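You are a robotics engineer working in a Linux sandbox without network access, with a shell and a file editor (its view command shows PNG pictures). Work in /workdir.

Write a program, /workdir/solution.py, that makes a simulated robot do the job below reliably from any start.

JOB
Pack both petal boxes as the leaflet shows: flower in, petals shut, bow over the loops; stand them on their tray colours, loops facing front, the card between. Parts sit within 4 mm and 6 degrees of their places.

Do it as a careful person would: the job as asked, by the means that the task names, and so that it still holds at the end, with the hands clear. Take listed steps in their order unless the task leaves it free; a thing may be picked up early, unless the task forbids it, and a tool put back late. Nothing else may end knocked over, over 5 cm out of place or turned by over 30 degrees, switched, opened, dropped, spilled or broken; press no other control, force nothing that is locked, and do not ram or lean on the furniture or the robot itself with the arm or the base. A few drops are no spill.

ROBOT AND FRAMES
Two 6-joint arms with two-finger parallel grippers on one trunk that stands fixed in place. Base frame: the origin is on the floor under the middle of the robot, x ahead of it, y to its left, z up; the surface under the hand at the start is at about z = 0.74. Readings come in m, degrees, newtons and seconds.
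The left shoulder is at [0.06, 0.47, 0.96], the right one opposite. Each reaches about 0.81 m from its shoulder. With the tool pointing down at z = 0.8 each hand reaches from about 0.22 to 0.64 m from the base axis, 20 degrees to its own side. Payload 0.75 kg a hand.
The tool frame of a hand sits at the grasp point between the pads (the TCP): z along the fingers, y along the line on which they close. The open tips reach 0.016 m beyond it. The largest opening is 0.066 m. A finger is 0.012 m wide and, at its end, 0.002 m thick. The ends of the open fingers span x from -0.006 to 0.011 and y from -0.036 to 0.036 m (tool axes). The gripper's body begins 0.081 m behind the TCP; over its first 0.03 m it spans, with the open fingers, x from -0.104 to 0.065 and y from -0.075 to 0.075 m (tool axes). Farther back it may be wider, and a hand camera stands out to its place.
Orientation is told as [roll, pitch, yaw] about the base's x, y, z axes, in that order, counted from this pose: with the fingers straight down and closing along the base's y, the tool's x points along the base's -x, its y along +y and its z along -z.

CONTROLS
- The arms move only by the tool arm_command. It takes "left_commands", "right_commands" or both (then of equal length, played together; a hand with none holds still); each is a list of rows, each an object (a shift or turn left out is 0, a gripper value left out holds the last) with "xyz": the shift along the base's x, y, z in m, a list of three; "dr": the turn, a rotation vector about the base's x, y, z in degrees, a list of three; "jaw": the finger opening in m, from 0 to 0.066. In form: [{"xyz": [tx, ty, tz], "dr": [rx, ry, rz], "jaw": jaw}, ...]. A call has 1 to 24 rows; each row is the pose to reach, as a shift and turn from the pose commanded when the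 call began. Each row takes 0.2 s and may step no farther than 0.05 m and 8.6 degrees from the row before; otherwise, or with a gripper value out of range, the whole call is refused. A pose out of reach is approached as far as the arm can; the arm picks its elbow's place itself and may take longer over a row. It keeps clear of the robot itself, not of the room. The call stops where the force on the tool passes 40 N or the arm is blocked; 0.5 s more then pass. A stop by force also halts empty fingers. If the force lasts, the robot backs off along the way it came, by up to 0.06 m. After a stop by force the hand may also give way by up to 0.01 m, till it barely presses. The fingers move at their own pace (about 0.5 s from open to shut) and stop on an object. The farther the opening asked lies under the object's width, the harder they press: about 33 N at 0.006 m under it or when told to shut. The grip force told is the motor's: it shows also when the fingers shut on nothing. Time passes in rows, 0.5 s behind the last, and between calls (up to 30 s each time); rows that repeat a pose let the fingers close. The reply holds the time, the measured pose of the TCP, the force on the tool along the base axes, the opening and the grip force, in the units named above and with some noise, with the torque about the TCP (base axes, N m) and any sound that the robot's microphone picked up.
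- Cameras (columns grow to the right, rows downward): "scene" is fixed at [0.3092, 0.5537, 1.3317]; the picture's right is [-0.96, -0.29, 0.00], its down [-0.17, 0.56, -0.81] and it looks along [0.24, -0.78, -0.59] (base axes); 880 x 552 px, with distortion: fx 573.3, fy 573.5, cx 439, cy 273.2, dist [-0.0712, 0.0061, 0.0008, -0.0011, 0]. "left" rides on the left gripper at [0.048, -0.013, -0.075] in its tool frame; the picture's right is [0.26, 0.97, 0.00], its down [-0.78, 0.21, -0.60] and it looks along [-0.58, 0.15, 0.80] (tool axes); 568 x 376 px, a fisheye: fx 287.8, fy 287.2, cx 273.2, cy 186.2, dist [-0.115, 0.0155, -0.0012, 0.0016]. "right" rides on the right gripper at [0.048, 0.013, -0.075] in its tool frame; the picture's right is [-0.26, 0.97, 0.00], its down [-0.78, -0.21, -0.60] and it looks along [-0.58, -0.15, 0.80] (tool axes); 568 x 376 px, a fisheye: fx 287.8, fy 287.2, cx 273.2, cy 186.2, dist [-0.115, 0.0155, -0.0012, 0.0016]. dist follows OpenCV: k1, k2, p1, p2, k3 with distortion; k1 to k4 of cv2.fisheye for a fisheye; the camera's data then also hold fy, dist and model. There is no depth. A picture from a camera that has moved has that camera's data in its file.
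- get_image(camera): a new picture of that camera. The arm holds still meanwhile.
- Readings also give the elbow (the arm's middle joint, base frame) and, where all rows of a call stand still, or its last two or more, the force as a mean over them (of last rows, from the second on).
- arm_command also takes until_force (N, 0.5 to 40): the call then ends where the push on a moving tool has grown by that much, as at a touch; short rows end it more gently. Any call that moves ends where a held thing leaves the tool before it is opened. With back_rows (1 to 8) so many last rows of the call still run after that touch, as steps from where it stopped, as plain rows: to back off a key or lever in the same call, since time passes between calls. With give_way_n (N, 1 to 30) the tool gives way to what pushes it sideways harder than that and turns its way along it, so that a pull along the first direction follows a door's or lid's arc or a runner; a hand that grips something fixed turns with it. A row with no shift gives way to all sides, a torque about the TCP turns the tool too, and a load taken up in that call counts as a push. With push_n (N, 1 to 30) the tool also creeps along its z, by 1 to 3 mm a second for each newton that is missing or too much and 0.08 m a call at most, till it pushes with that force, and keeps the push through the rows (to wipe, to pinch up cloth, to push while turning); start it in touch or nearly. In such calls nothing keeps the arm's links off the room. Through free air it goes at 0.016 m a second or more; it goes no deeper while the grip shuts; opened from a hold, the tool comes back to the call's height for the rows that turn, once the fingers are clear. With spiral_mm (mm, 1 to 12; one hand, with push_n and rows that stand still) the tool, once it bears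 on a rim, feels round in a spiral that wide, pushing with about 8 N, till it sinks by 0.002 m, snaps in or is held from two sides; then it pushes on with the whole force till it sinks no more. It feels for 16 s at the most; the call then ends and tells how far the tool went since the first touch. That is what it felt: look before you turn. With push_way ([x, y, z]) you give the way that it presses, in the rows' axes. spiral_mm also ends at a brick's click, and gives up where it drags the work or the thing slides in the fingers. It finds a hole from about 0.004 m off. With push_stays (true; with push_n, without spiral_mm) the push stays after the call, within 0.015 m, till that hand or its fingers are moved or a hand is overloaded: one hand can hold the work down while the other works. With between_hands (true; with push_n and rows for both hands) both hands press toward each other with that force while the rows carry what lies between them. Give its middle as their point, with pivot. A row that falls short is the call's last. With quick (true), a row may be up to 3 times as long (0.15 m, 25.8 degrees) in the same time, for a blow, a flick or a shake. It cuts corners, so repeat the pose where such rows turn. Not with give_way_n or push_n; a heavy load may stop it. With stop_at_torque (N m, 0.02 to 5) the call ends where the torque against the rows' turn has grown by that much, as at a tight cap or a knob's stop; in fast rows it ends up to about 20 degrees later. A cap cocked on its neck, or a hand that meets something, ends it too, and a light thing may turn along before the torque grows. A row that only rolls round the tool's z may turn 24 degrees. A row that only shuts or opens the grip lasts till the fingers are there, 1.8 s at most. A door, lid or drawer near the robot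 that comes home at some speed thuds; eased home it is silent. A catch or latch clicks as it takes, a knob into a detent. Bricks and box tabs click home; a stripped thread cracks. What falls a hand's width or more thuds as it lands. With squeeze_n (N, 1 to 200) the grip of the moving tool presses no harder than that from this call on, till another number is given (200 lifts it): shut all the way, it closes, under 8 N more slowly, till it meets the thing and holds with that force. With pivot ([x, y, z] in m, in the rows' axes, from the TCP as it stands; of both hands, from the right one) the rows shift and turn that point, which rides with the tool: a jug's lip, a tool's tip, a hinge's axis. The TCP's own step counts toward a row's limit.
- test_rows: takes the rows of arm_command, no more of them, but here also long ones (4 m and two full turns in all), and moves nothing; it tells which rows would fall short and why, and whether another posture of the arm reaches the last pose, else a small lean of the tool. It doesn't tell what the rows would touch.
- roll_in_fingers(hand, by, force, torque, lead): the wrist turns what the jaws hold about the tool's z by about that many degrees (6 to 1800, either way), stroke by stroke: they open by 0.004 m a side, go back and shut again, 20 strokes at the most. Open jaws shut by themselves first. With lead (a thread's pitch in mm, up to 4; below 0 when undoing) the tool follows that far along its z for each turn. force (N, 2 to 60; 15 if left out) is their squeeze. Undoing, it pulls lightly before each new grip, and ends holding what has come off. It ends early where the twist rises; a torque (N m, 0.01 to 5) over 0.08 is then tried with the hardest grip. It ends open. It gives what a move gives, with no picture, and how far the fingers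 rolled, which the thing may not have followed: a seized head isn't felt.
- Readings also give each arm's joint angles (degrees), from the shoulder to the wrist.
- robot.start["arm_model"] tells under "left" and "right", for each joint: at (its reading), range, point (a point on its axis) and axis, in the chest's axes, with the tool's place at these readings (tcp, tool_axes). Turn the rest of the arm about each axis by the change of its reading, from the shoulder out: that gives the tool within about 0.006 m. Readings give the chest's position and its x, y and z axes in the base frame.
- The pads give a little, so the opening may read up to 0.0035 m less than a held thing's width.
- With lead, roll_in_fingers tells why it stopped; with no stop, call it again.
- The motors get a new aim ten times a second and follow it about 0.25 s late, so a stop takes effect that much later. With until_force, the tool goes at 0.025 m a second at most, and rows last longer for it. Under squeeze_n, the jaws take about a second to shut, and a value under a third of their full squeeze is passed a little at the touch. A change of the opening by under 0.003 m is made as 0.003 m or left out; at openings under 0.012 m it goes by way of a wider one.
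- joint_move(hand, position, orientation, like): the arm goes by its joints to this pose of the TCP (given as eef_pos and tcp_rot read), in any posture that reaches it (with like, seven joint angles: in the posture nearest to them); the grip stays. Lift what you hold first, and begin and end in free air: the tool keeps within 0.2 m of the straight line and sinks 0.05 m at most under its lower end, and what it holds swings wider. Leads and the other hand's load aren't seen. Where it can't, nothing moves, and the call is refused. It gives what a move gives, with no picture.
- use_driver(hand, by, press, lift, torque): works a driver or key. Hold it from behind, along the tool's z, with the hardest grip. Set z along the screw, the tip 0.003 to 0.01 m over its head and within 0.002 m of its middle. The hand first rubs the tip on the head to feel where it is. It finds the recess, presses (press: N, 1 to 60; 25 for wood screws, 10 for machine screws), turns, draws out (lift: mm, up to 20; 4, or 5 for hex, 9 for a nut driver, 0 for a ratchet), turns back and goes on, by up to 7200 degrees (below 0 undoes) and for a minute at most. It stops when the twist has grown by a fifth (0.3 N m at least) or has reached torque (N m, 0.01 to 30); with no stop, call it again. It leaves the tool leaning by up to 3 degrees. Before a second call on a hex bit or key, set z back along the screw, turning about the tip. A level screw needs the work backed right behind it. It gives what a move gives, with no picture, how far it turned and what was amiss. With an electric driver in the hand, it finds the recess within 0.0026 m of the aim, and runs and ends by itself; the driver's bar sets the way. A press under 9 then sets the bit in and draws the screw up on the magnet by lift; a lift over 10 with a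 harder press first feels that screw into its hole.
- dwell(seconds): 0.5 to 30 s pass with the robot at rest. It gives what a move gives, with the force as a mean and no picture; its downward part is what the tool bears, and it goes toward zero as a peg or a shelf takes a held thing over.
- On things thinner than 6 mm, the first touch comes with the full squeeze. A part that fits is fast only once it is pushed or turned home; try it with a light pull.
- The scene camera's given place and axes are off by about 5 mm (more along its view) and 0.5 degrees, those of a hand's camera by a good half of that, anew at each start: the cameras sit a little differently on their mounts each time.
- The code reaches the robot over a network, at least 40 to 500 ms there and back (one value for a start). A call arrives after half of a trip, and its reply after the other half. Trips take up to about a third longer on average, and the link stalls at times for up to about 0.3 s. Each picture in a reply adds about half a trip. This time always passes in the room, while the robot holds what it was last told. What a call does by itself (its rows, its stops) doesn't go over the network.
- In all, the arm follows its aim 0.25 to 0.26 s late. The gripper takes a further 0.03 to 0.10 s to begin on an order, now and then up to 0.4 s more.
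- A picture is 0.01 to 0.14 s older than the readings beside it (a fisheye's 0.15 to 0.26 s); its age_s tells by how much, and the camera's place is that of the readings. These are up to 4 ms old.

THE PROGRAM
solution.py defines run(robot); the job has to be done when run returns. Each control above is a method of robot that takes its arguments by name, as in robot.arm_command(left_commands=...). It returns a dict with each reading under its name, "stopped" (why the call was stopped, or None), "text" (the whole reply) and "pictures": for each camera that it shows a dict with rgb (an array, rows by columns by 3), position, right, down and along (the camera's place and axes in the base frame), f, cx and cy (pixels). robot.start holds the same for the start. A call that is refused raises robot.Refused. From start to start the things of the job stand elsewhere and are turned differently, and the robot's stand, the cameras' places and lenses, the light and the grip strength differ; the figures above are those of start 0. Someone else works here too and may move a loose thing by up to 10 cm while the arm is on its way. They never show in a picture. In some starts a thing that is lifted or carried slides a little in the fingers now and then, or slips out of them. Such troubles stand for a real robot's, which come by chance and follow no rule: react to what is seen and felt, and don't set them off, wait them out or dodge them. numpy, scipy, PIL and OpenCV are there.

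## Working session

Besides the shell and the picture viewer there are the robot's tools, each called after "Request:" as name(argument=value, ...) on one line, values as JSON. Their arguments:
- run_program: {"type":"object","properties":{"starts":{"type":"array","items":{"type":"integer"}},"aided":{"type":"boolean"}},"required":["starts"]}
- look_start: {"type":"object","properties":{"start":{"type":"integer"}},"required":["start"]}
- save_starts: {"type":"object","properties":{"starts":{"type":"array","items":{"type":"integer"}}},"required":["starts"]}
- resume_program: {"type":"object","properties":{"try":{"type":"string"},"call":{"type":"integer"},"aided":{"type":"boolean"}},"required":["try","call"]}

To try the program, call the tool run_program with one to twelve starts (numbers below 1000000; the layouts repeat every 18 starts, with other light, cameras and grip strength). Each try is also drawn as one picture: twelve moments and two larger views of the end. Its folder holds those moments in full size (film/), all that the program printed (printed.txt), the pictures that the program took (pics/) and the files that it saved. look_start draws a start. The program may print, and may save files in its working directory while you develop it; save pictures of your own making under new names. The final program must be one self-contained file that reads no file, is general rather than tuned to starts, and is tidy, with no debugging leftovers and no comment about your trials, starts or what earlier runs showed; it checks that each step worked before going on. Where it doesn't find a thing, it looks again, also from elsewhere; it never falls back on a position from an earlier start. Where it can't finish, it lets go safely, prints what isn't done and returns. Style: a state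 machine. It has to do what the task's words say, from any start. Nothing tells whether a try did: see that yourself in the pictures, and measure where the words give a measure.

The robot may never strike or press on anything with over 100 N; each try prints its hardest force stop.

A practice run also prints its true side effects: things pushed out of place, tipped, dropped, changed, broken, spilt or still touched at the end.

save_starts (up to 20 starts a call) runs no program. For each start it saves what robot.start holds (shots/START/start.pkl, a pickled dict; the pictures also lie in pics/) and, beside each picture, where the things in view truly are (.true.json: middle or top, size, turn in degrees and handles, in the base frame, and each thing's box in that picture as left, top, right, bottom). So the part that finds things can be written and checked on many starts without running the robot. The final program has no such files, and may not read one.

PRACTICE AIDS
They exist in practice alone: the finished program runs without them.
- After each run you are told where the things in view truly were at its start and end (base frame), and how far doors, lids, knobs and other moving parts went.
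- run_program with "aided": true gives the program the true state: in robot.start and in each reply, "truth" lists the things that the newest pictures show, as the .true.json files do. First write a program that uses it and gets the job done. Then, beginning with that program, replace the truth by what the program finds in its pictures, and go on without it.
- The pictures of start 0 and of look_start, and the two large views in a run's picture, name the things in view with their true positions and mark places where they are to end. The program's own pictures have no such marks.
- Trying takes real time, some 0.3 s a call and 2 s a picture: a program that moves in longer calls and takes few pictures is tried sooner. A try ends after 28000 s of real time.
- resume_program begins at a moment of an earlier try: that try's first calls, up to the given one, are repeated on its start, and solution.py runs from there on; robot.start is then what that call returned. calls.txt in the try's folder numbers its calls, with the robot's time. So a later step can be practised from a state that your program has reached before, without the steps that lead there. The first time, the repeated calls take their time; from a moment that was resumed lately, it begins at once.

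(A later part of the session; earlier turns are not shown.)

Request:
run_program(starts=[1000,1001,1002,1003,1004,1005,1006,1007,1008,1009,1010,1011])

```text
start 1000: the program ran to its end; ended at 672 s after 411 calls; force stops 0; side effects: none; picture: runs/069_start1000/film.png
truly, at the start (base frame, m): wooden favour tray middle [0.572, -0.06, 0.749], turned -103.0 degrees; green favour box middle [0.41, 0.061, 0.74], turned -173.0 degrees; yellow wax rose middle [0.477, 0.335, 0.755], turned -32.0 degrees; ribbon bow middle [0.602, 0.183, 0.746], turned -80.0 degrees; pink favour box middle [0.413, -0.065, 0.74], turned -145.0 degrees; purple wax peony middle [0.31, -0.331, 0.75], turned 143.0 degrees; ribbon bow middle [0.44, -0.406, 0.746], turned 143.0 degrees; greeting card middle [0.652, -0.321, 0.773], turned -62.0 degrees; pink box back loop petal middle [0.366, -0.098, 0.757], turned to 72.1 degrees (shut 0.0, open 70.0); pink box left petal middle [0.442, -0.107, 0.752], turned to 72.2 degrees (shut 0.0, open 70.0); pink box right petal middle [0.384, -0.024, 0.752], turned to 72.2 degrees (shut 0.0, open 70.0); pink box front loop petal middle [0.46, -0.033, 0.757], turned to 72.1 degrees (shut 0.0, open 70.0); green box back loop petal middle [0.354, 0.054, 0.757], turned to 72.1 degrees (shut 0.0, open 70.0); green box left petal middle [0.416, 0.011, 0.752], turned to 72.2 degrees (shut 0.0, open 70.0); green box right petal middle [0.404, 0.111, 0.752], turned to 72.2 degrees (shut 0.0, open 70.0); green box front loop petal middle [0.466, 0.068, 0.757], turned to 72.1 degrees (shut 0.0, open 70.0)
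truly, at the end (base frame, m): wooden favour tray middle [0.336, -0.003, 0.749], turned -91.0 degrees; green favour box middle [0.337, 0.087, 0.746], turned 3.0 degrees; yellow wax rose middle [0.337, 0.086, 0.762], turned -86.0 degrees; ribbon bow middle [0.336, 0.086, 0.81], turned -177.0 degrees; pink favour box middle [0.335, -0.093, 0.746], turned -5.0 degrees; purple wax peony middle [0.336, -0.093, 0.757], turned -162.0 degrees; ribbon bow middle [0.334, -0.093, 0.81], turned -5.0 degrees; greeting card middle [0.336, -0.003, 0.771], turned -89.0 degrees; brass finial middle [0.289, 0.58, 0.755], turned -90.0 degrees; green wax tablet middle [0.409, 0.575, 0.785], turned -90.0 degrees; yellow wax tablet middle [0.409, 0.655, 0.785], turned -90.0 degrees; pink wax tablet middle [0.489, 0.575, 0.785], turned -90.0 degrees; tablet holder middle [0.449, 0.615, 0.75], turned -90.0 degrees; blue wax tablet middle [0.489, 0.655, 0.785], turned -90.0 degrees; pink box right petal middle [0.333, -0.12, 0.772], turned to 5.1 degrees (shut 0.0, open 70.0); green box left petal middle [0.336, 0.113, 0.772], turned to 5.0 degrees (shut 0.0, open 70.0)
truly, parts that move: pink box back loop petal turns from 0 (shut) to 70 (open) degrees: 72.1 at the start, -0 to 72.1 on the way, -0 at the end; pink box left petal turns from 0 (shut) to 70 (open) degrees: 72.2 at the start, -0 to 84 on the way, 4.8 at the end; pink box right petal turns from 0 (shut) to 70 (open) degrees: 72.2 at the start, -0 to 73.2 on the way, 5.1 at the end; pink box front loop petal turns from 0 (shut) to 70 (open) degrees: 72.1 at the start, -0 to 72.1 on the way, -0 at the end; green box back loop petal turns from 0 (shut) to 70 (open) degrees: 72.1 at the start, -0 to 72.3 on the way, -0 at the end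; green box left petal turns from 0 (shut) to 70 (open) degrees: 72.2 at the start, -0 to 75.2 on the way, 5 at the end; green box right petal turns from 0 (shut) to 70 (open) degrees: 72.2 at the start, -0 to 84 on the way, 4.8 at the end; green box front loop petal turns from 0 (shut) to 70 (open) degrees: 72.1 at the start, -0 to 72.3 on the way, -0 at the end
Both boxes are packed and on the tray, the card between them.

start 1001: the program ran to its end; ended at 945 s after 522 calls; force stops 0; side effects: none; picture: runs/069_start1001/film.png
truly, at the start (base frame, m): wooden favour tray middle [0.504, 0.009, 0.749], turned 76.0 degrees; green favour box middle [0.311, 0.022, 0.74], turned -178.0 degrees; yellow wax rose middle [0.442, 0.359, 0.755], turned 98.0 degrees; ribbon bow middle [0.307, 0.285, 0.746], turned 158.0 degrees; pink favour box middle [0.377, -0.188, 0.74], turned -109.0 degrees; purple wax peony middle [0.497, -0.184, 0.75], turned 145.0 degrees; ribbon bow middle [0.385, -0.343, 0.746], turned -123.0 degrees; greeting card middle [0.518, -0.306, 0.773], turned -90.0 degrees; pink box right petal middle [0.329, -0.172, 0.752], turned to 72.2 degrees (shut 0.0, open 70.0); pink box front loop petal middle [0.395, -0.135, 0.757], turned to 72.1 degrees (shut 0.0, open 70.0); pink box back loop petal middle [0.358, -0.242, 0.757], turned to 72.1 degrees (shut 0.0, open 70.0); pink box left petal middle [0.424, -0.205, 0.752], turned to 72.2 degrees (shut 0.0, open 70.0); green box left petal middle [0.313, -0.028, 0.752], turned to 72.2 degrees (shut 0.0, open 70.0); green box right petal middle [0.309, 0.072, 0.752], turned to 72.2 degrees (shut 0.0, open 70.0); green box front loop petal middle [0.368, 0.024, 0.757],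 turned to 72.1 degrees (shut 0.0, open 70.0); green box back loop petal middle [0.254, 0.02, 0.757], turned to 72.1 degrees (shut 0.0, open 70.0)
truly, at the end (base frame, m): wooden favour tray middle [0.341, -0.002, 0.749], turned 90.0 degrees; green favour box middle [0.341, -0.092, 0.746], turned -4.0 degrees; yellow wax rose middle [0.341, -0.09, 0.762], turned -176.0 degrees; ribbon bow middle [0.34, 0.088, 0.81], turned 4.0 degrees; pink favour box middle [0.34, 0.088, 0.746], turned 4.0 degrees; purple wax peony middle [0.339, 0.086, 0.757], turned 61.0 degrees; ribbon bow middle [0.342, -0.092, 0.81], turned -4.0 degrees; greeting card middle [0.341, -0.001, 0.771], turned -88.0 degrees; green wax tablet middle [0.359, 0.575, 0.785], turned -90.0 degrees; brass finial middle [0.239, 0.58, 0.755], turned -90.0 degrees; pink wax tablet middle [0.439, 0.575, 0.785], turned -90.0 degrees; yellow wax tablet middle [0.359, 0.655, 0.785], turned -90.0 degrees; tablet holder middle [0.399, 0.615, 0.75], turned -90.0 degrees; blue wax tablet middle [0.439, 0.655, 0.785], turned -90.0 degrees; card holder middle [0.517, -0.306, 0.75], turned -90.0 degrees; green box right petal middle [0.339, -0.118, 0.772], turned to 4.8 degrees (shut 0.0, open 70.0)
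truly, parts that move: pink box right petal turns from 0 (shut) to 70 (open) degrees: 72.2 at the start, -0 to 84 on the way, 4.4 at the end; pink box front loop petal turns from 0 (shut) to 70 (open) degrees: 72.1 at the start, -0 to 72.1 on the way, -0 at the end; pink box back loop petal turns from 0 (shut) to 70 (open) degrees: 72.1 at the start, -0 to 72.1 on the way, -0 at the end; pink box left petal turns from 0 (shut) to 70 (open) degrees: 72.2 at the start, -0 to 84 on the way, 5.5 at the end; green box left petal turns from 0 (shut) to 70 (open) degrees: 72.2 at the start, -0 to 84 on the way, 4.9 at the end; green box right petal turns from 0 (shut) to 70 (open) degrees: 72.2 at the start, -0 to 72.8 on the way, 4.8 at the end; green box front loop petal turns from 0 (shut) to 70 (open) degrees: 72.1 at the start, -0 to 72.1 on the way, -0 at the end; green box back loop petal turns from 0 (shut) to 70 (open) degrees: 72.1 at the start, -0 to 72.1 on the way, -0 at the end
CLEAR: the grip on the second bow is 0 mm wide
Both boxes are packed and on the tray, the card between them.

start 1002: the program ran to its end; ended at 736 s after 436 calls; force stops 0; side effects: none; picture: runs/069_start1002/film.png
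truly, at the start (base frame, m): wooden favour tray middle [0.491, -0.019, 0.749], turned -90.0 degrees; green favour box middle [0.314, 0.003, 0.74], turned -26.0 degrees; yellow wax rose middle [0.324, 0.128, 0.755], turned 6.0 degrees; ribbon bow middle [0.378, 0.411, 0.746], turned 145.0 degrees; pink favour box middle [0.369, -0.118, 0.74], turned -12.0 degrees; purple wax peony middle [0.613, -0.215, 0.75], turned 84.0 degrees; ribbon bow middle [0.326, -0.338, 0.746], turned -126.0 degrees; greeting card middle [0.461, -0.27, 0.773], turned -85.0 degrees; card holder middle [0.461, -0.27, 0.75], turned -85.0 degrees; pink box right petal middle [0.359, -0.168, 0.752], turned to 72.2 degrees (shut 0.0, open 70.0); pink box back loop petal middle [0.425, -0.13, 0.757], turned to 72.1 degrees (shut 0.0, open 70.0); pink box front loop petal middle [0.314, -0.107, 0.757], turned to 72.1 degrees (shut 0.0, open 70.0); green box front loop petal middle [0.263, 0.028, 0.757], turned to 72.1 degrees (shut 0.0, open 70.0); green box left petal middle [0.337, 0.048, 0.752], turned to 72.2 degrees (shut 0.0, open 70.0); pink box left petal middle [0.379, -0.069, 0.752], turned to 72.2 degrees (shut 0.0, open 70.0); green box back loop petal middle [0.365, -0.022, 0.757], turned to 72.1 degrees (shut 0.0, open 70.0)
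truly, at the end (base frame, m): wooden favour tray middle [0.343, 0.0, 0.749], turned -89.0 degrees; green favour box middle [0.342, 0.09, 0.746], turned -175.0 degrees; yellow wax rose middle [0.342, 0.089, 0.762], turned -47.0 degrees; ribbon bow middle [0.341, 0.09, 0.81], turned 5.0 degrees; pink favour box middle [0.344, -0.089, 0.746], turned 177.0 degrees; ribbon bow middle [0.343, -0.089, 0.81], turned -3.0 degrees; greeting card middle [0.343, 0.001, 0.771], turned -88.0 degrees; green wax tablet middle [0.359, 0.575, 0.785], turned -90.0 degrees; pink wax tablet middle [0.439, 0.575, 0.785], turned -90.0 degrees; tablet holder middle [0.399, 0.615, 0.75], turned -90.0 degrees; blue wax tablet middle [0.439, 0.655, 0.785], turned -90.0 degrees; card holder middle [0.46, -0.27, 0.75], turned -86.0 degrees; green box right petal middle [0.34, 0.117, 0.772], turned to 5.5 degrees (shut 0.0, open 70.0); pink box left petal middle [0.343, -0.116, 0.772], turned to 5.1 degrees (shut 0.0, open 70.0); green box back loop petal middle [0.321, 0.089, 0.779], turned to -0.0 degrees (shut 0.0, open 70.0); green box front loop petal middle [0.363, 0.092, 0.779], turned to -0.0 degrees (shut 0.0, open 70.0)
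truly, parts that move: pink box right petal turns from 0 (shut) to 70 (open) degrees: 72.2 at the start, -0 to 84 on the way, 4.7 at the end; pink box back loop petal turns from 0 (shut) to 70 (open) degrees: 72.1 at the start, -0 to 72.1 on the way, -0 at the end; pink box front loop petal turns from 0 (shut) to 70 (open) degrees: 72.1 at the start, -0 to 72.1 on the way, -0 at the end; green box front loop petal turns from 0 (shut) to 70 (open) degrees: 72.1 at the start, -0 to 72.1 on the way, -0 at the end; green box left petal turns from 0 (shut) to 70 (open) degrees: 72.2 at the start, -0 to 84 on the way, 4.2 at the end; pink box left petal turns from 0 (shut) to 70 (open) degrees: 72.2 at the start, -0 to 84 on the way, 5.1 at the end; green box back loop petal turns from 0 (shut) to 70 (open) degrees: 72.1 at the start, -0 to 72.1 on the way, -0 at the end; green box right petal turns from 0 (shut) to 70 (open) degrees: 72.2 at the start, -0 to 74.6 on the way, 5.5 at the end
Both boxes are packed and on the tray, the card between them.

start 1003: the program ran to its end; ended at 803 s after 477 calls; force stops 0; side effects: none; picture: runs/069_start1003/film.png
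truly, at the start (base frame, m): wooden favour tray middle [0.473, -0.048, 0.749], turned -81.0 degrees; green favour box middle [0.283, 0.049, 0.74], turned -90.0 degrees; yellow wax rose middle [0.554, 0.172, 0.755], turned 83.0 degrees; ribbon bow middle [0.311, 0.233, 0.746], turned 119.0 degrees; pink favour box middle [0.345, -0.138, 0.74], turned -7.0 degrees; purple wax peony middle [0.262, -0.308, 0.75], turned -2.0 degrees; ribbon bow middle [0.268, -0.214, 0.746], turned -7.0 degrees; greeting card middle [0.433, -0.258, 0.773], turned -92.0 degrees; pink box back loop petal middle [0.401, -0.145, 0.757], turned to 72.0 degrees (shut 0.0, open 70.0); pink box right petal middle [0.339, -0.188, 0.752], turned to 72.0 degrees (shut 0.0, open 70.0); pink box front loop petal middle [0.289, -0.132, 0.757], turned to 72.0 degrees (shut 0.0, open 70.0); card holder middle [0.433, -0.258, 0.75], turned -92.0 degrees; pink box left petal middle [0.351, -0.088, 0.752], turned to 72.0 degrees (shut 0.0, open 70.0); green box front loop petal middle [0.283, 0.105, 0.757], turned to 72.1 degrees (shut 0.0, open 70.0); green box right petal middle [0.233, 0.049, 0.752], turned to 72.2 degrees (shut 0.0, open 70.0); green box left petal middle [0.333, 0.049, 0.752], turned to 72.2 degrees (shut 0.0, open 70.0)
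truly, at the end (base frame, m): wooden favour tray middle [0.333, -0.005, 0.749], turned -89.0 degrees; green favour box middle [0.332, 0.085, 0.746], turned -175.0 degrees; yellow wax rose middle [0.332, 0.085, 0.762], turned 31.0 degrees; ribbon bow middle [0.333, 0.085, 0.81], turned 5.0 degrees; pink favour box middle [0.335, -0.095, 0.746], turned 177.0 degrees; ribbon bow middle [0.333, -0.094, 0.81], turned 177.0 degrees; greeting card middle [0.333, -0.004, 0.771], turned -88.0 degrees; green wax tablet middle [0.359, 0.575, 0.785], turned -90.0 degrees; pink wax tablet middle [0.439, 0.575, 0.785], turned -90.0 degrees; tablet holder middle [0.399, 0.615, 0.75], turned -90.0 degrees; blue wax tablet middle [0.439, 0.655, 0.785], turned -90.0 degrees; card holder middle [0.431, -0.258, 0.75], turned -93.0 degrees; pink box left petal middle [0.333, -0.121, 0.772], turned to 5.0 degrees (shut 0.0, open 70.0); green box right petal middle [0.329, 0.112, 0.772], turned to 5.3 degrees (shut 0.0, open 70.0); pink box back loop petal middle [0.313, -0.093, 0.779], turned to -0.0 degrees (shut 0.0, open 70.0); green box back loop petal middle [0.31, 0.083, 0.779], turned to -0.0 degrees (shut 0.0, open 70.0)
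truly, parts that move: pink box back loop petal turns from 0 (shut) to 70 (open) degrees: 72 at the start, -0 to 72 on the way, -0 at the end; pink box right petal turns from 0 (shut) to 70 (open) degrees: 72 at the start, -0 to 84 on the way, 4.8 at the end; pink box front loop petal turns from 0 (shut) to 70 (open) degrees: 72 at the start, -0 to 72 on the way, -0 at the end; pink box left petal turns from 0 (shut) to 70 (open) degrees: 72 at the start, -0 to 73.4 on the way, 5 at the end; green box front loop petal turns from 0 (shut) to 70 (open) degrees: 72.1 at the start, -0 to 72.1 on the way, -0 at the end; green box right petal turns from 0 (shut) to 70 (open) degrees: 72.2 at the start, -0 to 73.2 on the way, 5.3 at the end; green box left petal turns from 0 (shut) to 70 (open) degrees: 72.2 at the start, -0 to 84 on the way, 4.7 at the end; green box back loop petal turns from 0 (shut) to 70 (open) degrees: 72.1 at the start, -0 to 72.1 on the way, -0 at the end
Both boxes are packed and on the tray, the card between them.

start 1004: the program ran to its end; ended at 625 s after 398 calls; force stops 0; side effects: none; picture: runs/069_start1004/film.png
truly, at the start (base frame, m): wooden favour tray middle [0.481, -0.052, 0.749], turned -82.0 degrees; green favour box middle [0.44, 0.15, 0.74], turned 31.0 degrees; yellow wax rose middle [0.611, 0.179, 0.755], turned 26.0 degrees; ribbon bow middle [0.244, 0.182, 0.746], turned -108.0 degrees; pink favour box middle [0.288, -0.013, 0.74], turned -28.0 degrees; purple wax peony middle [0.301, -0.204, 0.75], turned 71.0 degrees; ribbon bow middle [0.357, -0.399, 0.746], turned -147.0 degrees; greeting card middle [0.521, -0.344, 0.773], turned -87.0 degrees; pink box front loop petal middle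 [0.237, 0.014, 0.757], turned to 72.1 degrees (shut 0.0, open 70.0); pink box left petal middle [0.311, 0.032, 0.752], turned to 72.2 degrees (shut 0.0, open 70.0); green box front loop petal middle [0.392, 0.12, 0.757], turned to 72.1 degrees (shut 0.0, open 70.0); pink box back loop petal middle [0.338, -0.039, 0.757], turned to 72.1 degrees (shut 0.0, open 70.0); pink box right petal middle [0.264, -0.057, 0.752], turned to 72.2 degrees (shut 0.0, open 70.0); green box left petal middle [0.414, 0.192, 0.752], turned to 72.2 degrees (shut 0.0, open 70.0); card holder middle [0.521, -0.344, 0.75], turned -87.0 degrees; green box right petal middle [0.467, 0.107, 0.752], turned to 72.2 degrees (shut 0.0, open 70.0)
truly, at the end (base frame, m): wooden favour tray middle [0.335, 0.0, 0.749], turned -91.0 degrees; green favour box middle [0.336, 0.09, 0.746], turned -91.0 degrees; yellow wax rose middle [0.337, 0.089, 0.762], turned -8.0 degrees; ribbon bow middle [0.244, 0.182, 0.746], turned -108.0 degrees; pink favour box middle [0.339, -0.092, 0.755], turned 85.0 degrees; purple wax peony middle [0.332, -0.088, 0.764], turned 37.0 degrees; ribbon bow middle [0.357, -0.399, 0.746], turned -147.0 degrees; greeting card middle [0.521, -0.344, 0.773], turned -87.0 degrees; green wax tablet middle [0.359, 0.575, 0.785], turned -90.0 degrees; brass finial middle [0.239, 0.58, 0.755], turned -90.0 degrees; pink wax tablet middle [0.439, 0.575, 0.785], turned -90.0 degrees; yellow wax tablet middle [0.359, 0.655, 0.785], turned -90.0 degrees; tablet holder middle [0.399, 0.615, 0.75], turned -90.0 degrees; blue wax tablet middle [0.439, 0.655, 0.785], turned -90.0 degrees; card holder middle [0.521, -0.344, 0.75], turned -87.0 degrees; pink box front loop petal middle [0.329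, -0.125, 0.789], turned to 25.5 degrees (shut 0.0, open 70.0)
truly, parts that move: pink box front loop petal turns from 0 (shut) to 70 (open) degrees: 72.1 at the start, 21 to 72.1 on the way, 25.5 at the end; pink box left petal turns from 0 (shut) to 70 (open) degrees: 72.2 at the start, 34.5 to 74.2 on the way, 36.5 at the end; green box front loop petal turns from 0 (shut) to 70 (open) degrees: 72.1 at the start, 13.9 to 72.1 on the way, 13.9 at the end; pink box back loop petal turns from 0 (shut) to 70 (open) degrees: 72.1 at the start, 8.2 to 72.1 on the way, 10.2 at the end; pink box right petal turns from 0 (shut) to 70 (open) degrees: 72.2 at the start, 67 to 84 on the way, 67.7 at the end; green box left petal turns from 0 (shut) to 70 (open) degrees: 72.2 at the start, 12.6 to 84 on the way, 12.6 at the end; green box right petal turns from 0 (shut) to 70 (open) degrees: 72.2 at the start, 17.6 to 73.9 on the way, 17.6 at the end; green box back loop petal turns from 0 (shut) to 70 (open) degrees: 72.1 at the start, 7.2 to 72.1 on the way, 7.2 at the end
SINK: the pink box does not sink into its pocket
SINK: the pink box does not sink into its pocket
SINK: the pink box does not sink into its pocket
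SINK: the pink box does not sink into its pocket
SINK: the pink box does not sink into its pocket
Not done: pink box's petals raised; petals shut; bow over the green box's loops; bow over the pink box's loops; packed boxes in their pockets; boxes on their colours, loops facing front; card between the boxes; card upright; petals shut at the end; last check

start 1005: the program ran to its end; ended at 736 s after 462 calls; force stops 0; side effects: none; picture: runs/069_start1005/film.png
truly, at the start (base frame, m): wooden favour tray middle [0.594, -0.03, 0.749], turned -90.0 degrees; green favour box middle [0.326, -0.006, 0.74], turned -100.0 degrees; yellow wax rose middle [0.476, -0.049, 0.755], turned 175.0 degrees; ribbon bow middle [0.463, 0.188, 0.746], turned -11.0 degrees; pink favour box middle [0.463, -0.158, 0.74], turned -157.0 degrees; purple wax peony middle [0.443, -0.294, 0.75], turned -14.0 degrees; ribbon bow middle [0.352, -0.14, 0.746], turned -84.0 degrees; greeting card middle [0.584, -0.303, 0.773], turned -111.0 degrees; green box front loop petal middle [0.335, 0.05, 0.757], turned to 72.1 degrees (shut 0.0, open 70.0); pink box back loop petal middle [0.411, -0.18, 0.757], turned to 72.1 degrees (shut 0.0, open 70.0); green box right petal middle [0.276, 0.002, 0.752], turned to 72.2 degrees (shut 0.0, open 70.0); green box left petal middle [0.376, -0.015, 0.752], turned to 72.2 degrees (shut 0.0, open 70.0); pink box left petal middle [0.482, -0.205, 0.752], turned to 72.2 degrees (shut 0.0, open 70.0); green box back loop petal middle [0.316, -0.062, 0.757], turned to 72.1 degrees (shut 0.0, open 70.0); pink box right petal middle [0.444, -0.112, 0.752], turned to 72.2 degrees (shut 0.0, open 70.0); pink box front loop petal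 middle [0.515, -0.136, 0.757], turned to 72.1 degrees (shut 0.0, open 70.0)
truly, at the end (base frame, m): wooden favour tray middle [0.329, -0.001, 0.749], turned -90.0 degrees; green favour box middle [0.329, 0.089, 0.746], turned 4.0 degrees; yellow wax rose middle [0.328, 0.089, 0.762], turned 121.0 degrees; ribbon bow middle [0.33, 0.089, 0.81], turned -176.0 degrees; pink favour box middle [0.33, -0.091, 0.746], turned -4.0 degrees; ribbon bow middle [0.331, -0.091, 0.81], turned -4.0 degrees; greeting card middle [0.329, 0.0, 0.771], turned -89.0 degrees; brass finial middle [0.339, 0.58, 0.755], turned -90.0 degrees; green wax tablet middle [0.459, 0.575, 0.785], turned -90.0 degrees; yellow wax tablet middle [0.459, 0.655, 0.785], turned -90.0 degrees; tablet holder middle [0.499, 0.615, 0.75], turned -90.0 degrees; pink box right petal middle [0.328, -0.118, 0.772], turned to 5.0 degrees (shut 0.0, open 70.0); green box left petal middle [0.327, 0.115, 0.772], turned to 5.0 degrees (shut 0.0, open 70.0); pink box front loop petal middle [0.309, -0.09, 0.779], turned to -0.0 degrees (shut 0.0, open 70.0); card holder middle [0.584, -0.302, 0.75], turned -111.0 degrees; green box front loop petal middle [0.307, 0.087, 0.779], turned to -0.0 degrees (shut 0.0, open 70.0)
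truly, parts that move: green box front loop petal turns from 0 (shut) to 70 (open) degrees: 72.1 at the start, -0 to 72.1 on the way, -0 at the end; pink box back loop petal turns from 0 (shut) to 70 (open) degrees: 72.1 at the start, -0 to 72.1 on the way, -0 at the end; green box right petal turns from 0 (shut) to 70 (open) degrees: 72.2 at the start, -0 to 84 on the way, 5.6 at the end; green box left petal turns from 0 (shut) to 70 (open) degrees: 72.2 at the start, -0 to 84 on the way, 5 at the end; pink box left petal turns from 0 (shut) to 70 (open) degrees: 72.2 at the start, -0 to 84 on the way, 5.3 at the end; green box back loop petal turns from 0 (shut) to 70 (open) degrees: 72.1 at the start, -0 to 72.1 on the way, -0 at the end; pink box right petal turns from 0 (shut) to 70 (open) degrees: 72.2 at the start, -0 to 73.4 on the way, 5 at the end; pink box front loop petal turns from 0 (shut) to 70 (open) degrees: 72.1 at the start, -0 to 72.1 on the way, -0 at the end
BOW: the grip on the second bow is 0 mm wide
Both boxes are packed and on the tray, the card between them.

start 1006: the program ran to its end; ended at 557 s after 358 calls; force stops 0; side effects: none; picture: runs/069_start1006/film.png
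truly, at the start (base frame, m): wooden favour tray middle [0.584, 0.024, 0.749], turned -82.0 degrees; green favour box middle [0.381, 0.165, 0.74], turned 133.0 degrees; yellow wax rose middle [0.514, 0.226, 0.755], turned 72.0 degrees; ribbon bow middle [0.434, -0.061, 0.746], turned 64.0 degrees; pink favour box middle [0.374, -0.146, 0.74], turned 173.0 degrees; purple wax peony middle [0.516, -0.251, 0.75], turned 112.0 degrees; ribbon bow middle [0.291, -0.192, 0.746], turned -21.0 degrees; greeting card middle [0.661, -0.297, 0.773], turned -116.0 degrees; green box left petal middle [0.344, 0.131, 0.752], turned to 72.2 degrees (shut 0.0, open 70.0); green box back loop petal middle [0.343, 0.207, 0.757], turned to 72.1 degrees (shut 0.0, open 70.0); green box front loop petal middle [0.419, 0.123, 0.757], turned to 72.1 degrees (shut 0.0, open 70.0); pink box back loop petal middle [0.318, -0.139, 0.757], turned to 72.1 degrees (shut 0.0, open 70.0); green box right petal middle [0.418, 0.199, 0.752], turned to 72.2 degrees (shut 0.0, open 70.0); pink box right petal middle [0.38, -0.096, 0.752], turned to 72.2 degrees (shut 0.0, open 70.0); pink box left petal middle [0.367, -0.196, 0.752], turned to 72.2 degrees (shut 0.0, open 70.0); pink box front loop petal middle [0.43, -0.153, 0.757], turned to 72.1 degrees (shut 0.0, open 70.0)
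truly, at the end (base frame, m): wooden favour tray middle [0.333, -0.001, 0.749], turned -89.0 degrees; green favour box middle [0.339, 0.088, 0.753], turned 91.0 degrees; yellow wax rose middle [0.334, 0.087, 0.768], turned 72.0 degrees; pink favour box middle [0.323, -0.326, 0.74], turned -180.0 degrees; ribbon bow middle [0.249, -0.229, 0.746], turned -21.0 degrees; greeting card middle [0.661, -0.297, 0.773], turned -116.0 degrees; pink box left petal middle [0.323, -0.375, 0.754], turned to 66.6 degrees (shut 0.0, open 70.0); pink box back loop petal middle [0.267, -0.326, 0.757], turned to 71.8 degrees (shut 0.0, open 70.0); brass finial middle [0.289, 0.58, 0.755], turned -90.0 degrees; green wax tablet middle [0.409, 0.575, 0.785], turned -90.0 degrees; pink box front loop petal middle [0.38, -0.326, 0.757], turned to 71.9 degrees (shut 0.0, open 70.0); pink box right petal middle [0.323, -0.275, 0.751], turned to 73.2 degrees (shut 0.0, open 70.0); yellow wax tablet middle [0.409, 0.655, 0.785], turned -90.0 degrees; pink wax tablet middle [0.489, 0.575, 0.785], turned -90.0 degrees; tablet holder middle [0.449, 0.615, 0.75], turned -90.0 degrees; blue wax tablet middle [0.489, 0.655, 0.785], turned -90.0 degrees
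truly, parts that move: green box left petal turns from 0 (shut) to 70 (open) degrees: 72.2 at the start, 36.2 to 73 on the way, 40 at the end; green box back loop petal turns from 0 (shut) to 70 (open) degrees: 72.1 at the start, 17.8 to 72.1 on the way, 20.5 at the end; green box front loop petal turns from 0 (shut) to 70 (open) degrees: 72.1 at the start, 6.5 to 72.1 on the way, 6.5 at the end; pink box back loop petal turns from 0 (shut) to 70 (open) degrees: 72.1 at the start, 71.8 to 72.1 on the way, 71.8 at the end; green box right petal turns from 0 (shut) to 70 (open) degrees: 72.2 at the start, 68.4 to 84 on the way, 69.3 at the end; pink box right petal turns from 0 (shut) to 70 (open) degrees: 72.2 at the start, 72.2 to 73.2 on the way, 73.2 at the end; pink box left petal turns from 0 (shut) to 70 (open) degrees: 72.2 at the start, 66.3 to 84 on the way, 66.6 at the end; pink box front loop petal turns from 0 (shut) to 70 (open) degrees: 72.1 at the start, 71.9 to 72.1 on the way, 71.9 at the end
SINK: the green box does not sink into its pocket
SINK: the green box does not sink into its pocket
SINK: the green box does not sink into its pocket
SINK: the green box does not sink into its pocket
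SINK: the green box does not sink into its pocket
Not done: green box's petals raised; pink box set out; flower in the pink box; pink box's petals raised; petals shut; bow over the green box's loops; bow over the pink box's loops; packed boxes in their pockets; boxes on their colours, loops facing front; card between the boxes; card upright; petals shut at the end; last check

start 1007: the program ran to its end; ended at 722 s after 463 calls; force stops 0; side effects: none; picture: runs/069_start1007/film.png
truly, at the start (base frame, m): wooden favour tray middle [0.494, -0.04, 0.749], turned -93.0 degrees; green favour box middle [0.397, 0.31, 0.74], turned -55.0 degrees; yellow wax rose middle [0.435, 0.189, 0.755], turned 39.0 degrees; ribbon bow middle [0.388, 0.012, 0.746], turned -163.0 degrees; pink favour box middle [0.36, -0.087, 0.74], turned 119.0 degrees; purple wax peony middle [0.344, -0.256, 0.75], turned -165.0 degrees; ribbon bow middle [0.363, -0.183, 0.746], turned -111.0 degrees; greeting card middle [0.49, -0.323, 0.773], turned -98.0 degrees; pink box front loop petal middle [0.387, -0.137, 0.757], turned to 72.1 degrees (shut 0.0, open 70.0); card holder middle [0.49, -0.323, 0.75], turned -98.0 degrees; pink box left petal middle [0.316, -0.111, 0.752], turned to 72.2 degrees (shut 0.0, open 70.0); pink box right petal middle [0.404, -0.063, 0.752], turned to 72.2 degrees (shut 0.0, open 70.0); green box right petal middle [0.356, 0.281, 0.752], turned to 72.2 degrees (shut 0.0, open 70.0); green box back loop petal middle [0.43, 0.264, 0.757], turned to 72.1 degrees (shut 0.0, open 70.0); pink box back loop petal middle [0.333, -0.037, 0.757], turned to 72.1 degrees (shut 0.0, open 70.0); green box front loop petal middle [0.364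, 0.357, 0.757], turned to 72.1 degrees (shut 0.0, open 70.0)
truly, at the end (base frame, m): wooden favour tray middle [0.338, -0.003, 0.749], turned -90.0 degrees; green favour box middle [0.338, 0.087, 0.746], turned -176.0 degrees; yellow wax rose middle [0.338, 0.087, 0.762], turned -14.0 degrees; ribbon bow middle [0.336, 0.087, 0.81], turned 4.0 degrees; pink favour box middle [0.338, -0.093, 0.746], turned 176.0 degrees; purple wax peony middle [0.338, -0.091, 0.757], turned -49.0 degrees; ribbon bow middle [0.337, -0.093, 0.81], turned -4.0 degrees; greeting card middle [0.338, -0.002, 0.771], turned -89.0 degrees; pink wax tablet middle [0.439, 0.575, 0.785], turned -90.0 degrees; tablet holder middle [0.399, 0.615, 0.75], turned -90.0 degrees; blue wax tablet middle [0.439, 0.655, 0.785], turned -90.0 degrees; card holder middle [0.489, -0.323, 0.75], turned -98.0 degrees; pink box left petal middle [0.336, -0.119, 0.772], turned to 5.1 degrees (shut 0.0, open 70.0); green box right petal middle [0.336, 0.114, 0.772], turned to 5.5 degrees (shut 0.0, open 70.0); pink box back loop petal middle [0.317, -0.091, 0.779], turned to -0.0 degrees (shut 0.0, open 70.0); pink box front loop petal middle [0.359, -0.094, 0.779], turned to -0.0 degrees (shut 0.0, open 70.0)
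truly, parts that move: pink box front loop petal turns from 0 (shut) to 70 (open) degrees: 72.1 at the start, -0 to 72.1 on the way, -0 at the end; pink box left petal turns from 0 (shut) to 70 (open) degrees: 72.2 at the start, -0 to 84 on the way, 5.1 at the end; pink box right petal turns from 0 (shut) to 70 (open) degrees: 72.2 at the start, -0 to 84 on the way, 4.6 at the end; green box right petal turns from 0 (shut) to 70 (open) degrees: 72.2 at the start, -0 to 72.6 on the way, 5.5 at the end; green box back loop petal turns from 0 (shut) to 70 (open) degrees: 72.1 at the start, -0 to 72.1 on the way, -0 at the end; pink box back loop petal turns from 0 (shut) to 70 (open) degrees: 72.1 at the start, -0 to 72.1 on the way, -0 at the end; green box front loop petal turns from 0 (shut) to 70 (open) degrees: 72.1 at the start, -0 to 72.1 on the way, -0 at the end; green box left petal turns from 0 (shut) to 70 (open) degrees: 72.2 at the start, -0 to 84 on the way, 4.3 at the end
Both boxes are packed and on the tray, the card between them.

start 1008: the program ran to its end; ended at 619 s after 416 calls; force stops 0; side effects: none; picture: runs/069_start1008/film.png
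truly, at the start (base frame, m): wooden favour tray middle [0.557, -0.152, 0.749], turned -61.0 degrees; green favour box middle [0.342, 0.002, 0.74], turned -27.0 degrees; yellow wax rose middle [0.522, 0.126, 0.755], turned 118.0 degrees; ribbon bow middle [0.312, 0.101, 0.746], turned 142.0 degrees; pink favour box middle [0.367, -0.254, 0.74], turned -5.0 degrees; purple wax peony middle [0.341, -0.43, 0.75], turned 173.0 degrees; ribbon bow middle [0.454, -0.452, 0.746], turned 91.0 degrees; greeting card middle [0.631, -0.399, 0.773], turned -58.0 degrees; green box front loop petal middle [0.292, 0.028, 0.757], turned to 72.0 degrees (shut 0.0, open 70.0); green box back loop petal middle [0.393, -0.024, 0.757], turned to 72.0 degrees (shut 0.0, open 70.0); green box left petal middle [0.365, 0.047, 0.752], turned to 72.0 degrees (shut 0.0, open 70.0); pink box right petal middle [0.363, -0.304, 0.752], turned to 72.0 degrees (shut 0.0, open 70.0); pink box front loop petal middle [0.311, -0.249, 0.757], turned to 72.0 degrees (shut 0.0, open 70.0); green box right petal middle [0.319, -0.043, 0.752], turned to 72.0 degrees (shut 0.0, open 70.0); pink box back loop petal middle [0.424, -0.259, 0.757], turned to 72.0 degrees (shut 0.0, open 70.0); pink box left petal middle [0.372, -0.204, 0.752], turned to 72.0 degrees (shut 0.0, open 70.0)
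truly, at the end (base frame, m): wooden favour tray middle [0.339, 0.001, 0.749], turned -90.0 degrees; green favour box middle [0.338, 0.091, 0.746], turned -176.0 degrees; yellow wax rose middle [0.338, 0.091, 0.762], turned 34.0 degrees; ribbon bow middle [0.339, 0.091, 0.81], turned 4.0 degrees; pink favour box middle [0.34, -0.089, 0.746], turned 177.0 degrees; ribbon bow middle [0.339, -0.089, 0.81], turned 177.0 degrees; greeting card middle [0.339, 0.001, 0.771], turned -89.0 degrees; green wax tablet middle [0.409, 0.475, 0.785], turned -90.0 degrees; yellow wax tablet middle [0.409, 0.555, 0.785], turned -90.0 degrees; tablet holder middle [0.449, 0.515, 0.75], turned -90.0 degrees; pink box left petal middle [0.338, -0.116, 0.772], turned to 5.3 degrees (shut 0.0, open 70.0); green box right petal middle [0.336, 0.117, 0.772], turned to 4.7 degrees (shut 0.0, open 70.0); pink box back loop petal middle [0.318, -0.088, 0.779], turned to -0.0 degrees (shut 0.0, open 70.0); green box back loop petal middle [0.317, 0.089, 0.779], turned to -0.0 degrees (shut 0.0, open 70.0); pink box front loop petal middle [0.361, -0.091, 0.779], turned to -0.0 degrees (shut 0.0, open 70.0); green box front loop petal middle [0.359, 0.092, 0.779], turned to -0.0 degrees (shut 0.0, open 70.0)
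truly, parts that move: green box front loop petal turns from 0 (shut) to 70 (open) degrees: 72 at the start, -0 to 72 on the way, -0 at the end; green box back loop petal turns from 0 (shut) to 70 (open) degrees: 72 at the start, -0 to 72 on the way, -0 at the end; green box left petal turns from 0 (shut) to 70 (open) degrees: 72 at the start, -0 to 84 on the way, 5.1 at the end; pink box right petal turns from 0 (shut) to 70 (open) degrees: 72 at the start, -0 to 84 on the way, 4.5 at the end; pink box front loop petal turns from 0 (shut) to 70 (open) degrees: 72 at the start, -0 to 72 on the way, -0 at the end; green box right petal turns from 0 (shut) to 70 (open) degrees: 72 at the start, -0 to 73.2 on the way, 4.7 at the end; pink box back loop petal turns from 0 (shut) to 70 (open) degrees: 72 at the start, -0 to 72 on the way, -0 at the end; pink box left petal turns from 0 (shut) to 70 (open) degrees: 72 at the start, -0 to 73 on the way, 5.3 at the end
Both boxes are packed and on the tray, the card between them.

start 1009: the program ran to its end; ended at 712 s after 427 calls; force stops 0; side effects: none; picture: runs/069_start1009/film.png
truly, at the start (base frame, m): wooden favour tray middle [0.492, -0.032, 0.749], turned -88.0 degrees; green favour box middle [0.292, 0.112, 0.74], turned 114.0 degrees; yellow wax rose middle [0.465, 0.148, 0.755], turned 100.0 degrees; ribbon bow middle [0.297, 0.232, 0.746], turned -26.0 degrees; pink favour box middle [0.36, -0.079, 0.74], turned -93.0 degrees; purple wax peony middle [0.218, -0.264, 0.75], turned 77.0 degrees; ribbon bow middle [0.267, -0.403, 0.746], turned 141.0 degrees; greeting card middle [0.415, -0.261, 0.773], turned -78.0 degrees; green box front loop petal middle [0.315, 0.06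, 0.757], turned to 72.1 degrees (shut 0.0, open 70.0); green box right petal middle [0.338, 0.133, 0.752], turned to 72.2 degrees (shut 0.0, open 70.0); green box back loop petal middle [0.269, 0.164, 0.757], turned to 72.1 degrees (shut 0.0, open 70.0); green box left petal middle [0.246, 0.091, 0.752], turned to 72.2 degrees (shut 0.0, open 70.0); pink box front loop petal middle [0.363, -0.022, 0.757], turned to 72.1 degrees (shut 0.0, open 70.0); pink box right petal middle [0.309, -0.076, 0.752], turned to 72.2 degrees (shut 0.0, open 70.0); pink box left petal middle [0.41, -0.082, 0.752], turned to 72.2 degrees (shut 0.0, open 70.0); card holder middle [0.415, -0.261, 0.75], turned -78.0 degrees
truly, at the end (base frame, m): wooden favour tray middle [0.337, -0.002, 0.749], turned -90.0 degrees; green favour box middle [0.337, 0.088, 0.746], turned 4.0 degrees; yellow wax rose middle [0.337, 0.088, 0.762], turned 17.0 degrees; ribbon bow middle [0.336, 0.088, 0.81], turned -176.0 degrees; pink favour box middle [0.338, -0.092, 0.746], turned 176.0 degrees; purple wax peony middle [0.337, -0.091, 0.757], turned 103.0 degrees; ribbon bow middle [0.337, -0.091, 0.81], turned -3.0 degrees; greeting card middle [0.337, -0.001, 0.771], turned -89.0 degrees; green wax tablet middle [0.359, 0.575, 0.785], turned -90.0 degrees; brass finial middle [0.239, 0.58, 0.755], turned -90.0 degrees; pink wax tablet middle [0.439, 0.575, 0.785], turned -90.0 degrees; yellow wax tablet middle [0.359, 0.655, 0.785], turned -90.0 degrees; tablet holder middle [0.399, 0.615, 0.75], turned -90.0 degrees; card holder middle [0.414, -0.261, 0.75], turned -79.0 degrees; blue wax tablet middle [0.439, 0.655, 0.785], turned -90.0 degrees; pink box left petal middle [0.337, -0.118, 0.772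], turned to 5.3 degrees (shut 0.0, open 70.0)
truly, parts that move: green box front loop petal turns from 0 (shut) to 70 (open) degrees: 72.1 at the start, -0 to 72.1 on the way, -0 at the end; green box right petal turns from 0 (shut) to 70 (open) degrees: 72.2 at the start, -0 to 84 on the way, 4.4 at the end; green box back loop petal turns from 0 (shut) to 70 (open) degrees: 72.1 at the start, -0 to 72.1 on the way, -0 at the end; green box left petal turns from 0 (shut) to 70 (open) degrees: 72.2 at the start, -0 to 73 on the way, 5.5 at the end; pink box front loop petal turns from 0 (shut) to 70 (open) degrees: 72.1 at the start, -0 to 72.1 on the way, -0 at the end; pink box right petal turns from 0 (shut) to 70 (open) degrees: 72.2 at the start, -0 to 84 on the way, 4.5 at the end; pink box left petal turns from 0 (shut) to 70 (open) degrees: 72.2 at the start, -0 to 73.7 on the way, 5.3 at the end; pink box back loop petal turns from 0 (shut) to 70 (open) degrees: 72.1 at the start, -0 to 72.1 on the way, -0 at the end
Both boxes are packed and on the tray, the card between them.

start 1010: the program ran to its end; ended at 669 s after 437 calls; force stops 0; side effects: none; picture: runs/069_start1010/film.png
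truly, at the start (base frame, m): wooden favour tray middle [0.494, -0.03, 0.749], turned -90.0 degrees; green favour box middle [0.342, 0.115, 0.74], turned 18.0 degrees; yellow wax rose middle [0.437, 0.32, 0.755], turned 142.0 degrees; ribbon bow middle [0.369, 0.027, 0.746], turned -159.0 degrees; pink favour box middle [0.303, -0.093, 0.74], turned 171.0 degrees; purple wax peony middle [0.377, -0.043, 0.75], turned 18.0 degrees; ribbon bow middle [0.287, -0.26, 0.746], turned -86.0 degrees; greeting card middle [0.477, -0.262, 0.773], turned -110.0 degrees; green box front loop petal middle [0.288, 0.097, 0.757], turned to 72.1 degrees (shut 0.0, open 70.0); pink box back loop petal middle [0.247, -0.085, 0.757], turned to 72.1 degrees (shut 0.0, open 70.0); pink box left petal middle [0.296, -0.143, 0.752], turned to 72.2 degrees (shut 0.0, open 70.0); green box right petal middle [0.358, 0.067, 0.752], turned to 72.2 degrees (shut 0.0, open 70.0); green box left petal middle [0.327, 0.163, 0.752], turned to 72.2 degrees (shut 0.0, open 70.0); pink box front loop petal middle [0.36, -0.102, 0.757], turned to 72.1 degrees (shut 0.0, open 70.0); green box back loop petal middle [0.397, 0.132, 0.757], turned to 72.1 degrees (shut 0.0, open 70.0); pink box right petal middle [0.311, -0.043, 0.752], turned to 72.2 degrees (shut 0.0, open 70.0)
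truly, at the end (base frame, m): wooden favour tray middle [0.332, -0.004, 0.749], turned -91.0 degrees; green favour box middle [0.334, 0.086, 0.746], turned -177.0 degrees; yellow wax rose middle [0.334, 0.087, 0.762], turned 87.0 degrees; ribbon bow middle [0.333, 0.086, 0.81], turned 3.0 degrees; pink favour box middle [0.331, -0.094, 0.746], turned -5.0 degrees; purple wax peony middle [0.331, -0.096, 0.757], turned 72.0 degrees; ribbon bow middle [0.332, -0.094, 0.81], turned -5.0 degrees; greeting card middle [0.332, -0.003, 0.771], turned -90.0 degrees; green wax tablet middle [0.359, 0.575, 0.785], turned -90.0 degrees; brass finial middle [0.239, 0.58, 0.755], turned -90.0 degrees; pink wax tablet middle [0.439, 0.575, 0.785], turned -90.0 degrees; yellow wax tablet middle [0.359, 0.655, 0.785], turned -90.0 degrees; tablet holder middle [0.399, 0.615, 0.75], turned -90.0 degrees; blue wax tablet middle [0.439, 0.655, 0.785], turned -90.0 degrees; card holder middle [0.477, -0.262, 0.75], turned -110.0 degrees; pink box right petal middle [0.328, -0.121, 0.772], turned to 5.4 degrees (shut 0.0, open 70.0)
truly, parts that move: green box front loop petal turns from 0 (shut) to 70 (open) degrees: 72.1 at the start, -0 to 72.1 on the way, -0 at the end; pink box back loop petal turns from 0 (shut) to 70 (open) degrees: 72.1 at the start, -0 to 72.1 on the way, -0 at the end; pink box left petal turns from 0 (shut) to 70 (open) degrees: 72.2 at the start, -0 to 84 on the way, 4.4 at the end; green box right petal turns from 0 (shut) to 70 (open) degrees: 72.2 at the start, -0 to 72.4 on the way, 5 at the end; green box left petal turns from 0 (shut) to 70 (open) degrees: 72.2 at the start, -0 to 84 on the way, 4.8 at the end; pink box front loop petal turns from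 0 (shut) to 70 (open) degrees: 72.1 at the start, -0 to 72.1 on the way, -0 at the end; green box back loop petal turns from 0 (shut) to 70 (open) degrees: 72.1 at the start, -0 to 72.1 on the way, -0 at the end; pink box right petal turns from 0 (shut) to 70 (open) degrees: 72.2 at the start, -0 to 73.2 on the way, 5.4 at the end
Both boxes are packed and on the tray, the card between them.

start 1011: the program ran to its end; ended at 651 s after 415 calls; force stops 0; side effects: none; picture: runs/069_start1011/film.png
truly, at the start (base frame, m): wooden favour tray middle [0.494, -0.023, 0.749], turned -95.0 degrees; green favour box middle [0.306, 0.024, 0.74], turned -69.0 degrees; yellow wax rose middle [0.447, 0.285, 0.755], turned -87.0 degrees; ribbon bow middle [0.355, 0.15, 0.746], turned -103.0 degrees; pink favour box middle [0.377, -0.151, 0.74], turned -25.0 degrees; purple wax peony middle [0.427, -0.308, 0.75], turned -86.0 degrees; ribbon bow middle [0.291, -0.333, 0.746], turned 29.0 degrees; greeting card middle [0.512, -0.321, 0.773], turned -96.0 degrees; green box left petal middle [0.353, 0.042, 0.752], turned to 72.2 degrees (shut 0.0, open 70.0); green box front loop petal middle [0.285, 0.077, 0.757], turned to 72.1 degrees (shut 0.0, open 70.0); pink box right petal middle [0.355, -0.197, 0.752], turned to 72.2 degrees (shut 0.0, open 70.0); pink box back loop petal middle [0.428, -0.175, 0.757], turned to 72.1 degrees (shut 0.0, open 70.0); green box back loop petal middle [0.326, -0.029, 0.757], turned to 72.1 degrees (shut 0.0, open 70.0); green box right petal middle [0.259, 0.006, 0.752], turned to 72.2 degrees (shut 0.0, open 70.0); card holder middle [0.512, -0.321, 0.75], turned -96.0 degrees; pink box front loop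 petal middle [0.325, -0.127, 0.757], turned to 72.1 degrees (shut 0.0, open 70.0)
truly, at the end (base frame, m): wooden favour tray middle [0.334, -0.005, 0.749], turned -91.0 degrees; green favour box middle [0.335, 0.085, 0.746], turned -177.0 degrees; yellow wax rose middle [0.335, 0.084, 0.762], turned -143.0 degrees; ribbon bow middle [0.334, 0.085, 0.81], turned -177.0 degrees; pink favour box middle [0.332, -0.095, 0.746], turned 175.0 degrees; purple wax peony middle [0.332, -0.094, 0.757], turned -29.0 degrees; ribbon bow middle [0.334, -0.095, 0.81], turned 175.0 degrees; greeting card middle [0.334, -0.004, 0.771], turned -91.0 degrees; green wax tablet middle [0.359, 0.575, 0.785], turned -90.0 degrees; pink wax tablet middle [0.439, 0.575, 0.785], turned -90.0 degrees; tablet holder middle [0.399, 0.615, 0.75], turned -90.0 degrees; blue wax tablet middle [0.439, 0.655, 0.785], turned -90.0 degrees; card holder middle [0.51, -0.321, 0.75], turned -96.0 degrees; pink box left petal middle [0.33, -0.121, 0.772], turned to 4.8 degrees (shut 0.0, open 70.0); green box right petal middle [0.334, 0.112, 0.772], turned to 5.4 degrees (shut 0.0, open 70.0); pink box back loop petal middle [0.311, -0.093, 0.779], turned to -0.0 degrees (shut 0.0, open 70.0)
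truly, parts that move: green box left petal turns from 0 (shut) to 70 (open) degrees: 72.2 at the start, -0 to 84 on the way, 4.4 at the end; green box front loop petal turns from 0 (shut) to 70 (open) degrees: 72.1 at the start, -0 to 72.1 on the way, -0 at the end; pink box right petal turns from 0 (shut) to 70 (open) degrees: 72.2 at the start, -0 to 84 on the way, 5.1 at the end; pink box back loop petal turns from 0 (shut) to 70 (open) degrees: 72.1 at the start, -0 to 72.1 on the way, -0 at the end; green box back loop petal turns from 0 (shut) to 70 (open) degrees: 72.1 at the start, -0 to 72.1 on the way, -0 at the end; green box right petal turns from 0 (shut) to 70 (open) degrees: 72.2 at the start, -0 to 72.9 on the way, 5.4 at the end; pink box front loop petal turns from 0 (shut) to 70 (open) degrees: 72.1 at the start, -0 to 72.1 on the way, -0 at the end; pink box left petal turns from 0 (shut) to 70 (open) degrees: 72.2 at the start, -0 to 73 on the way, 4.8 at the end
Both boxes are packed and on the tray, the card between them.
```

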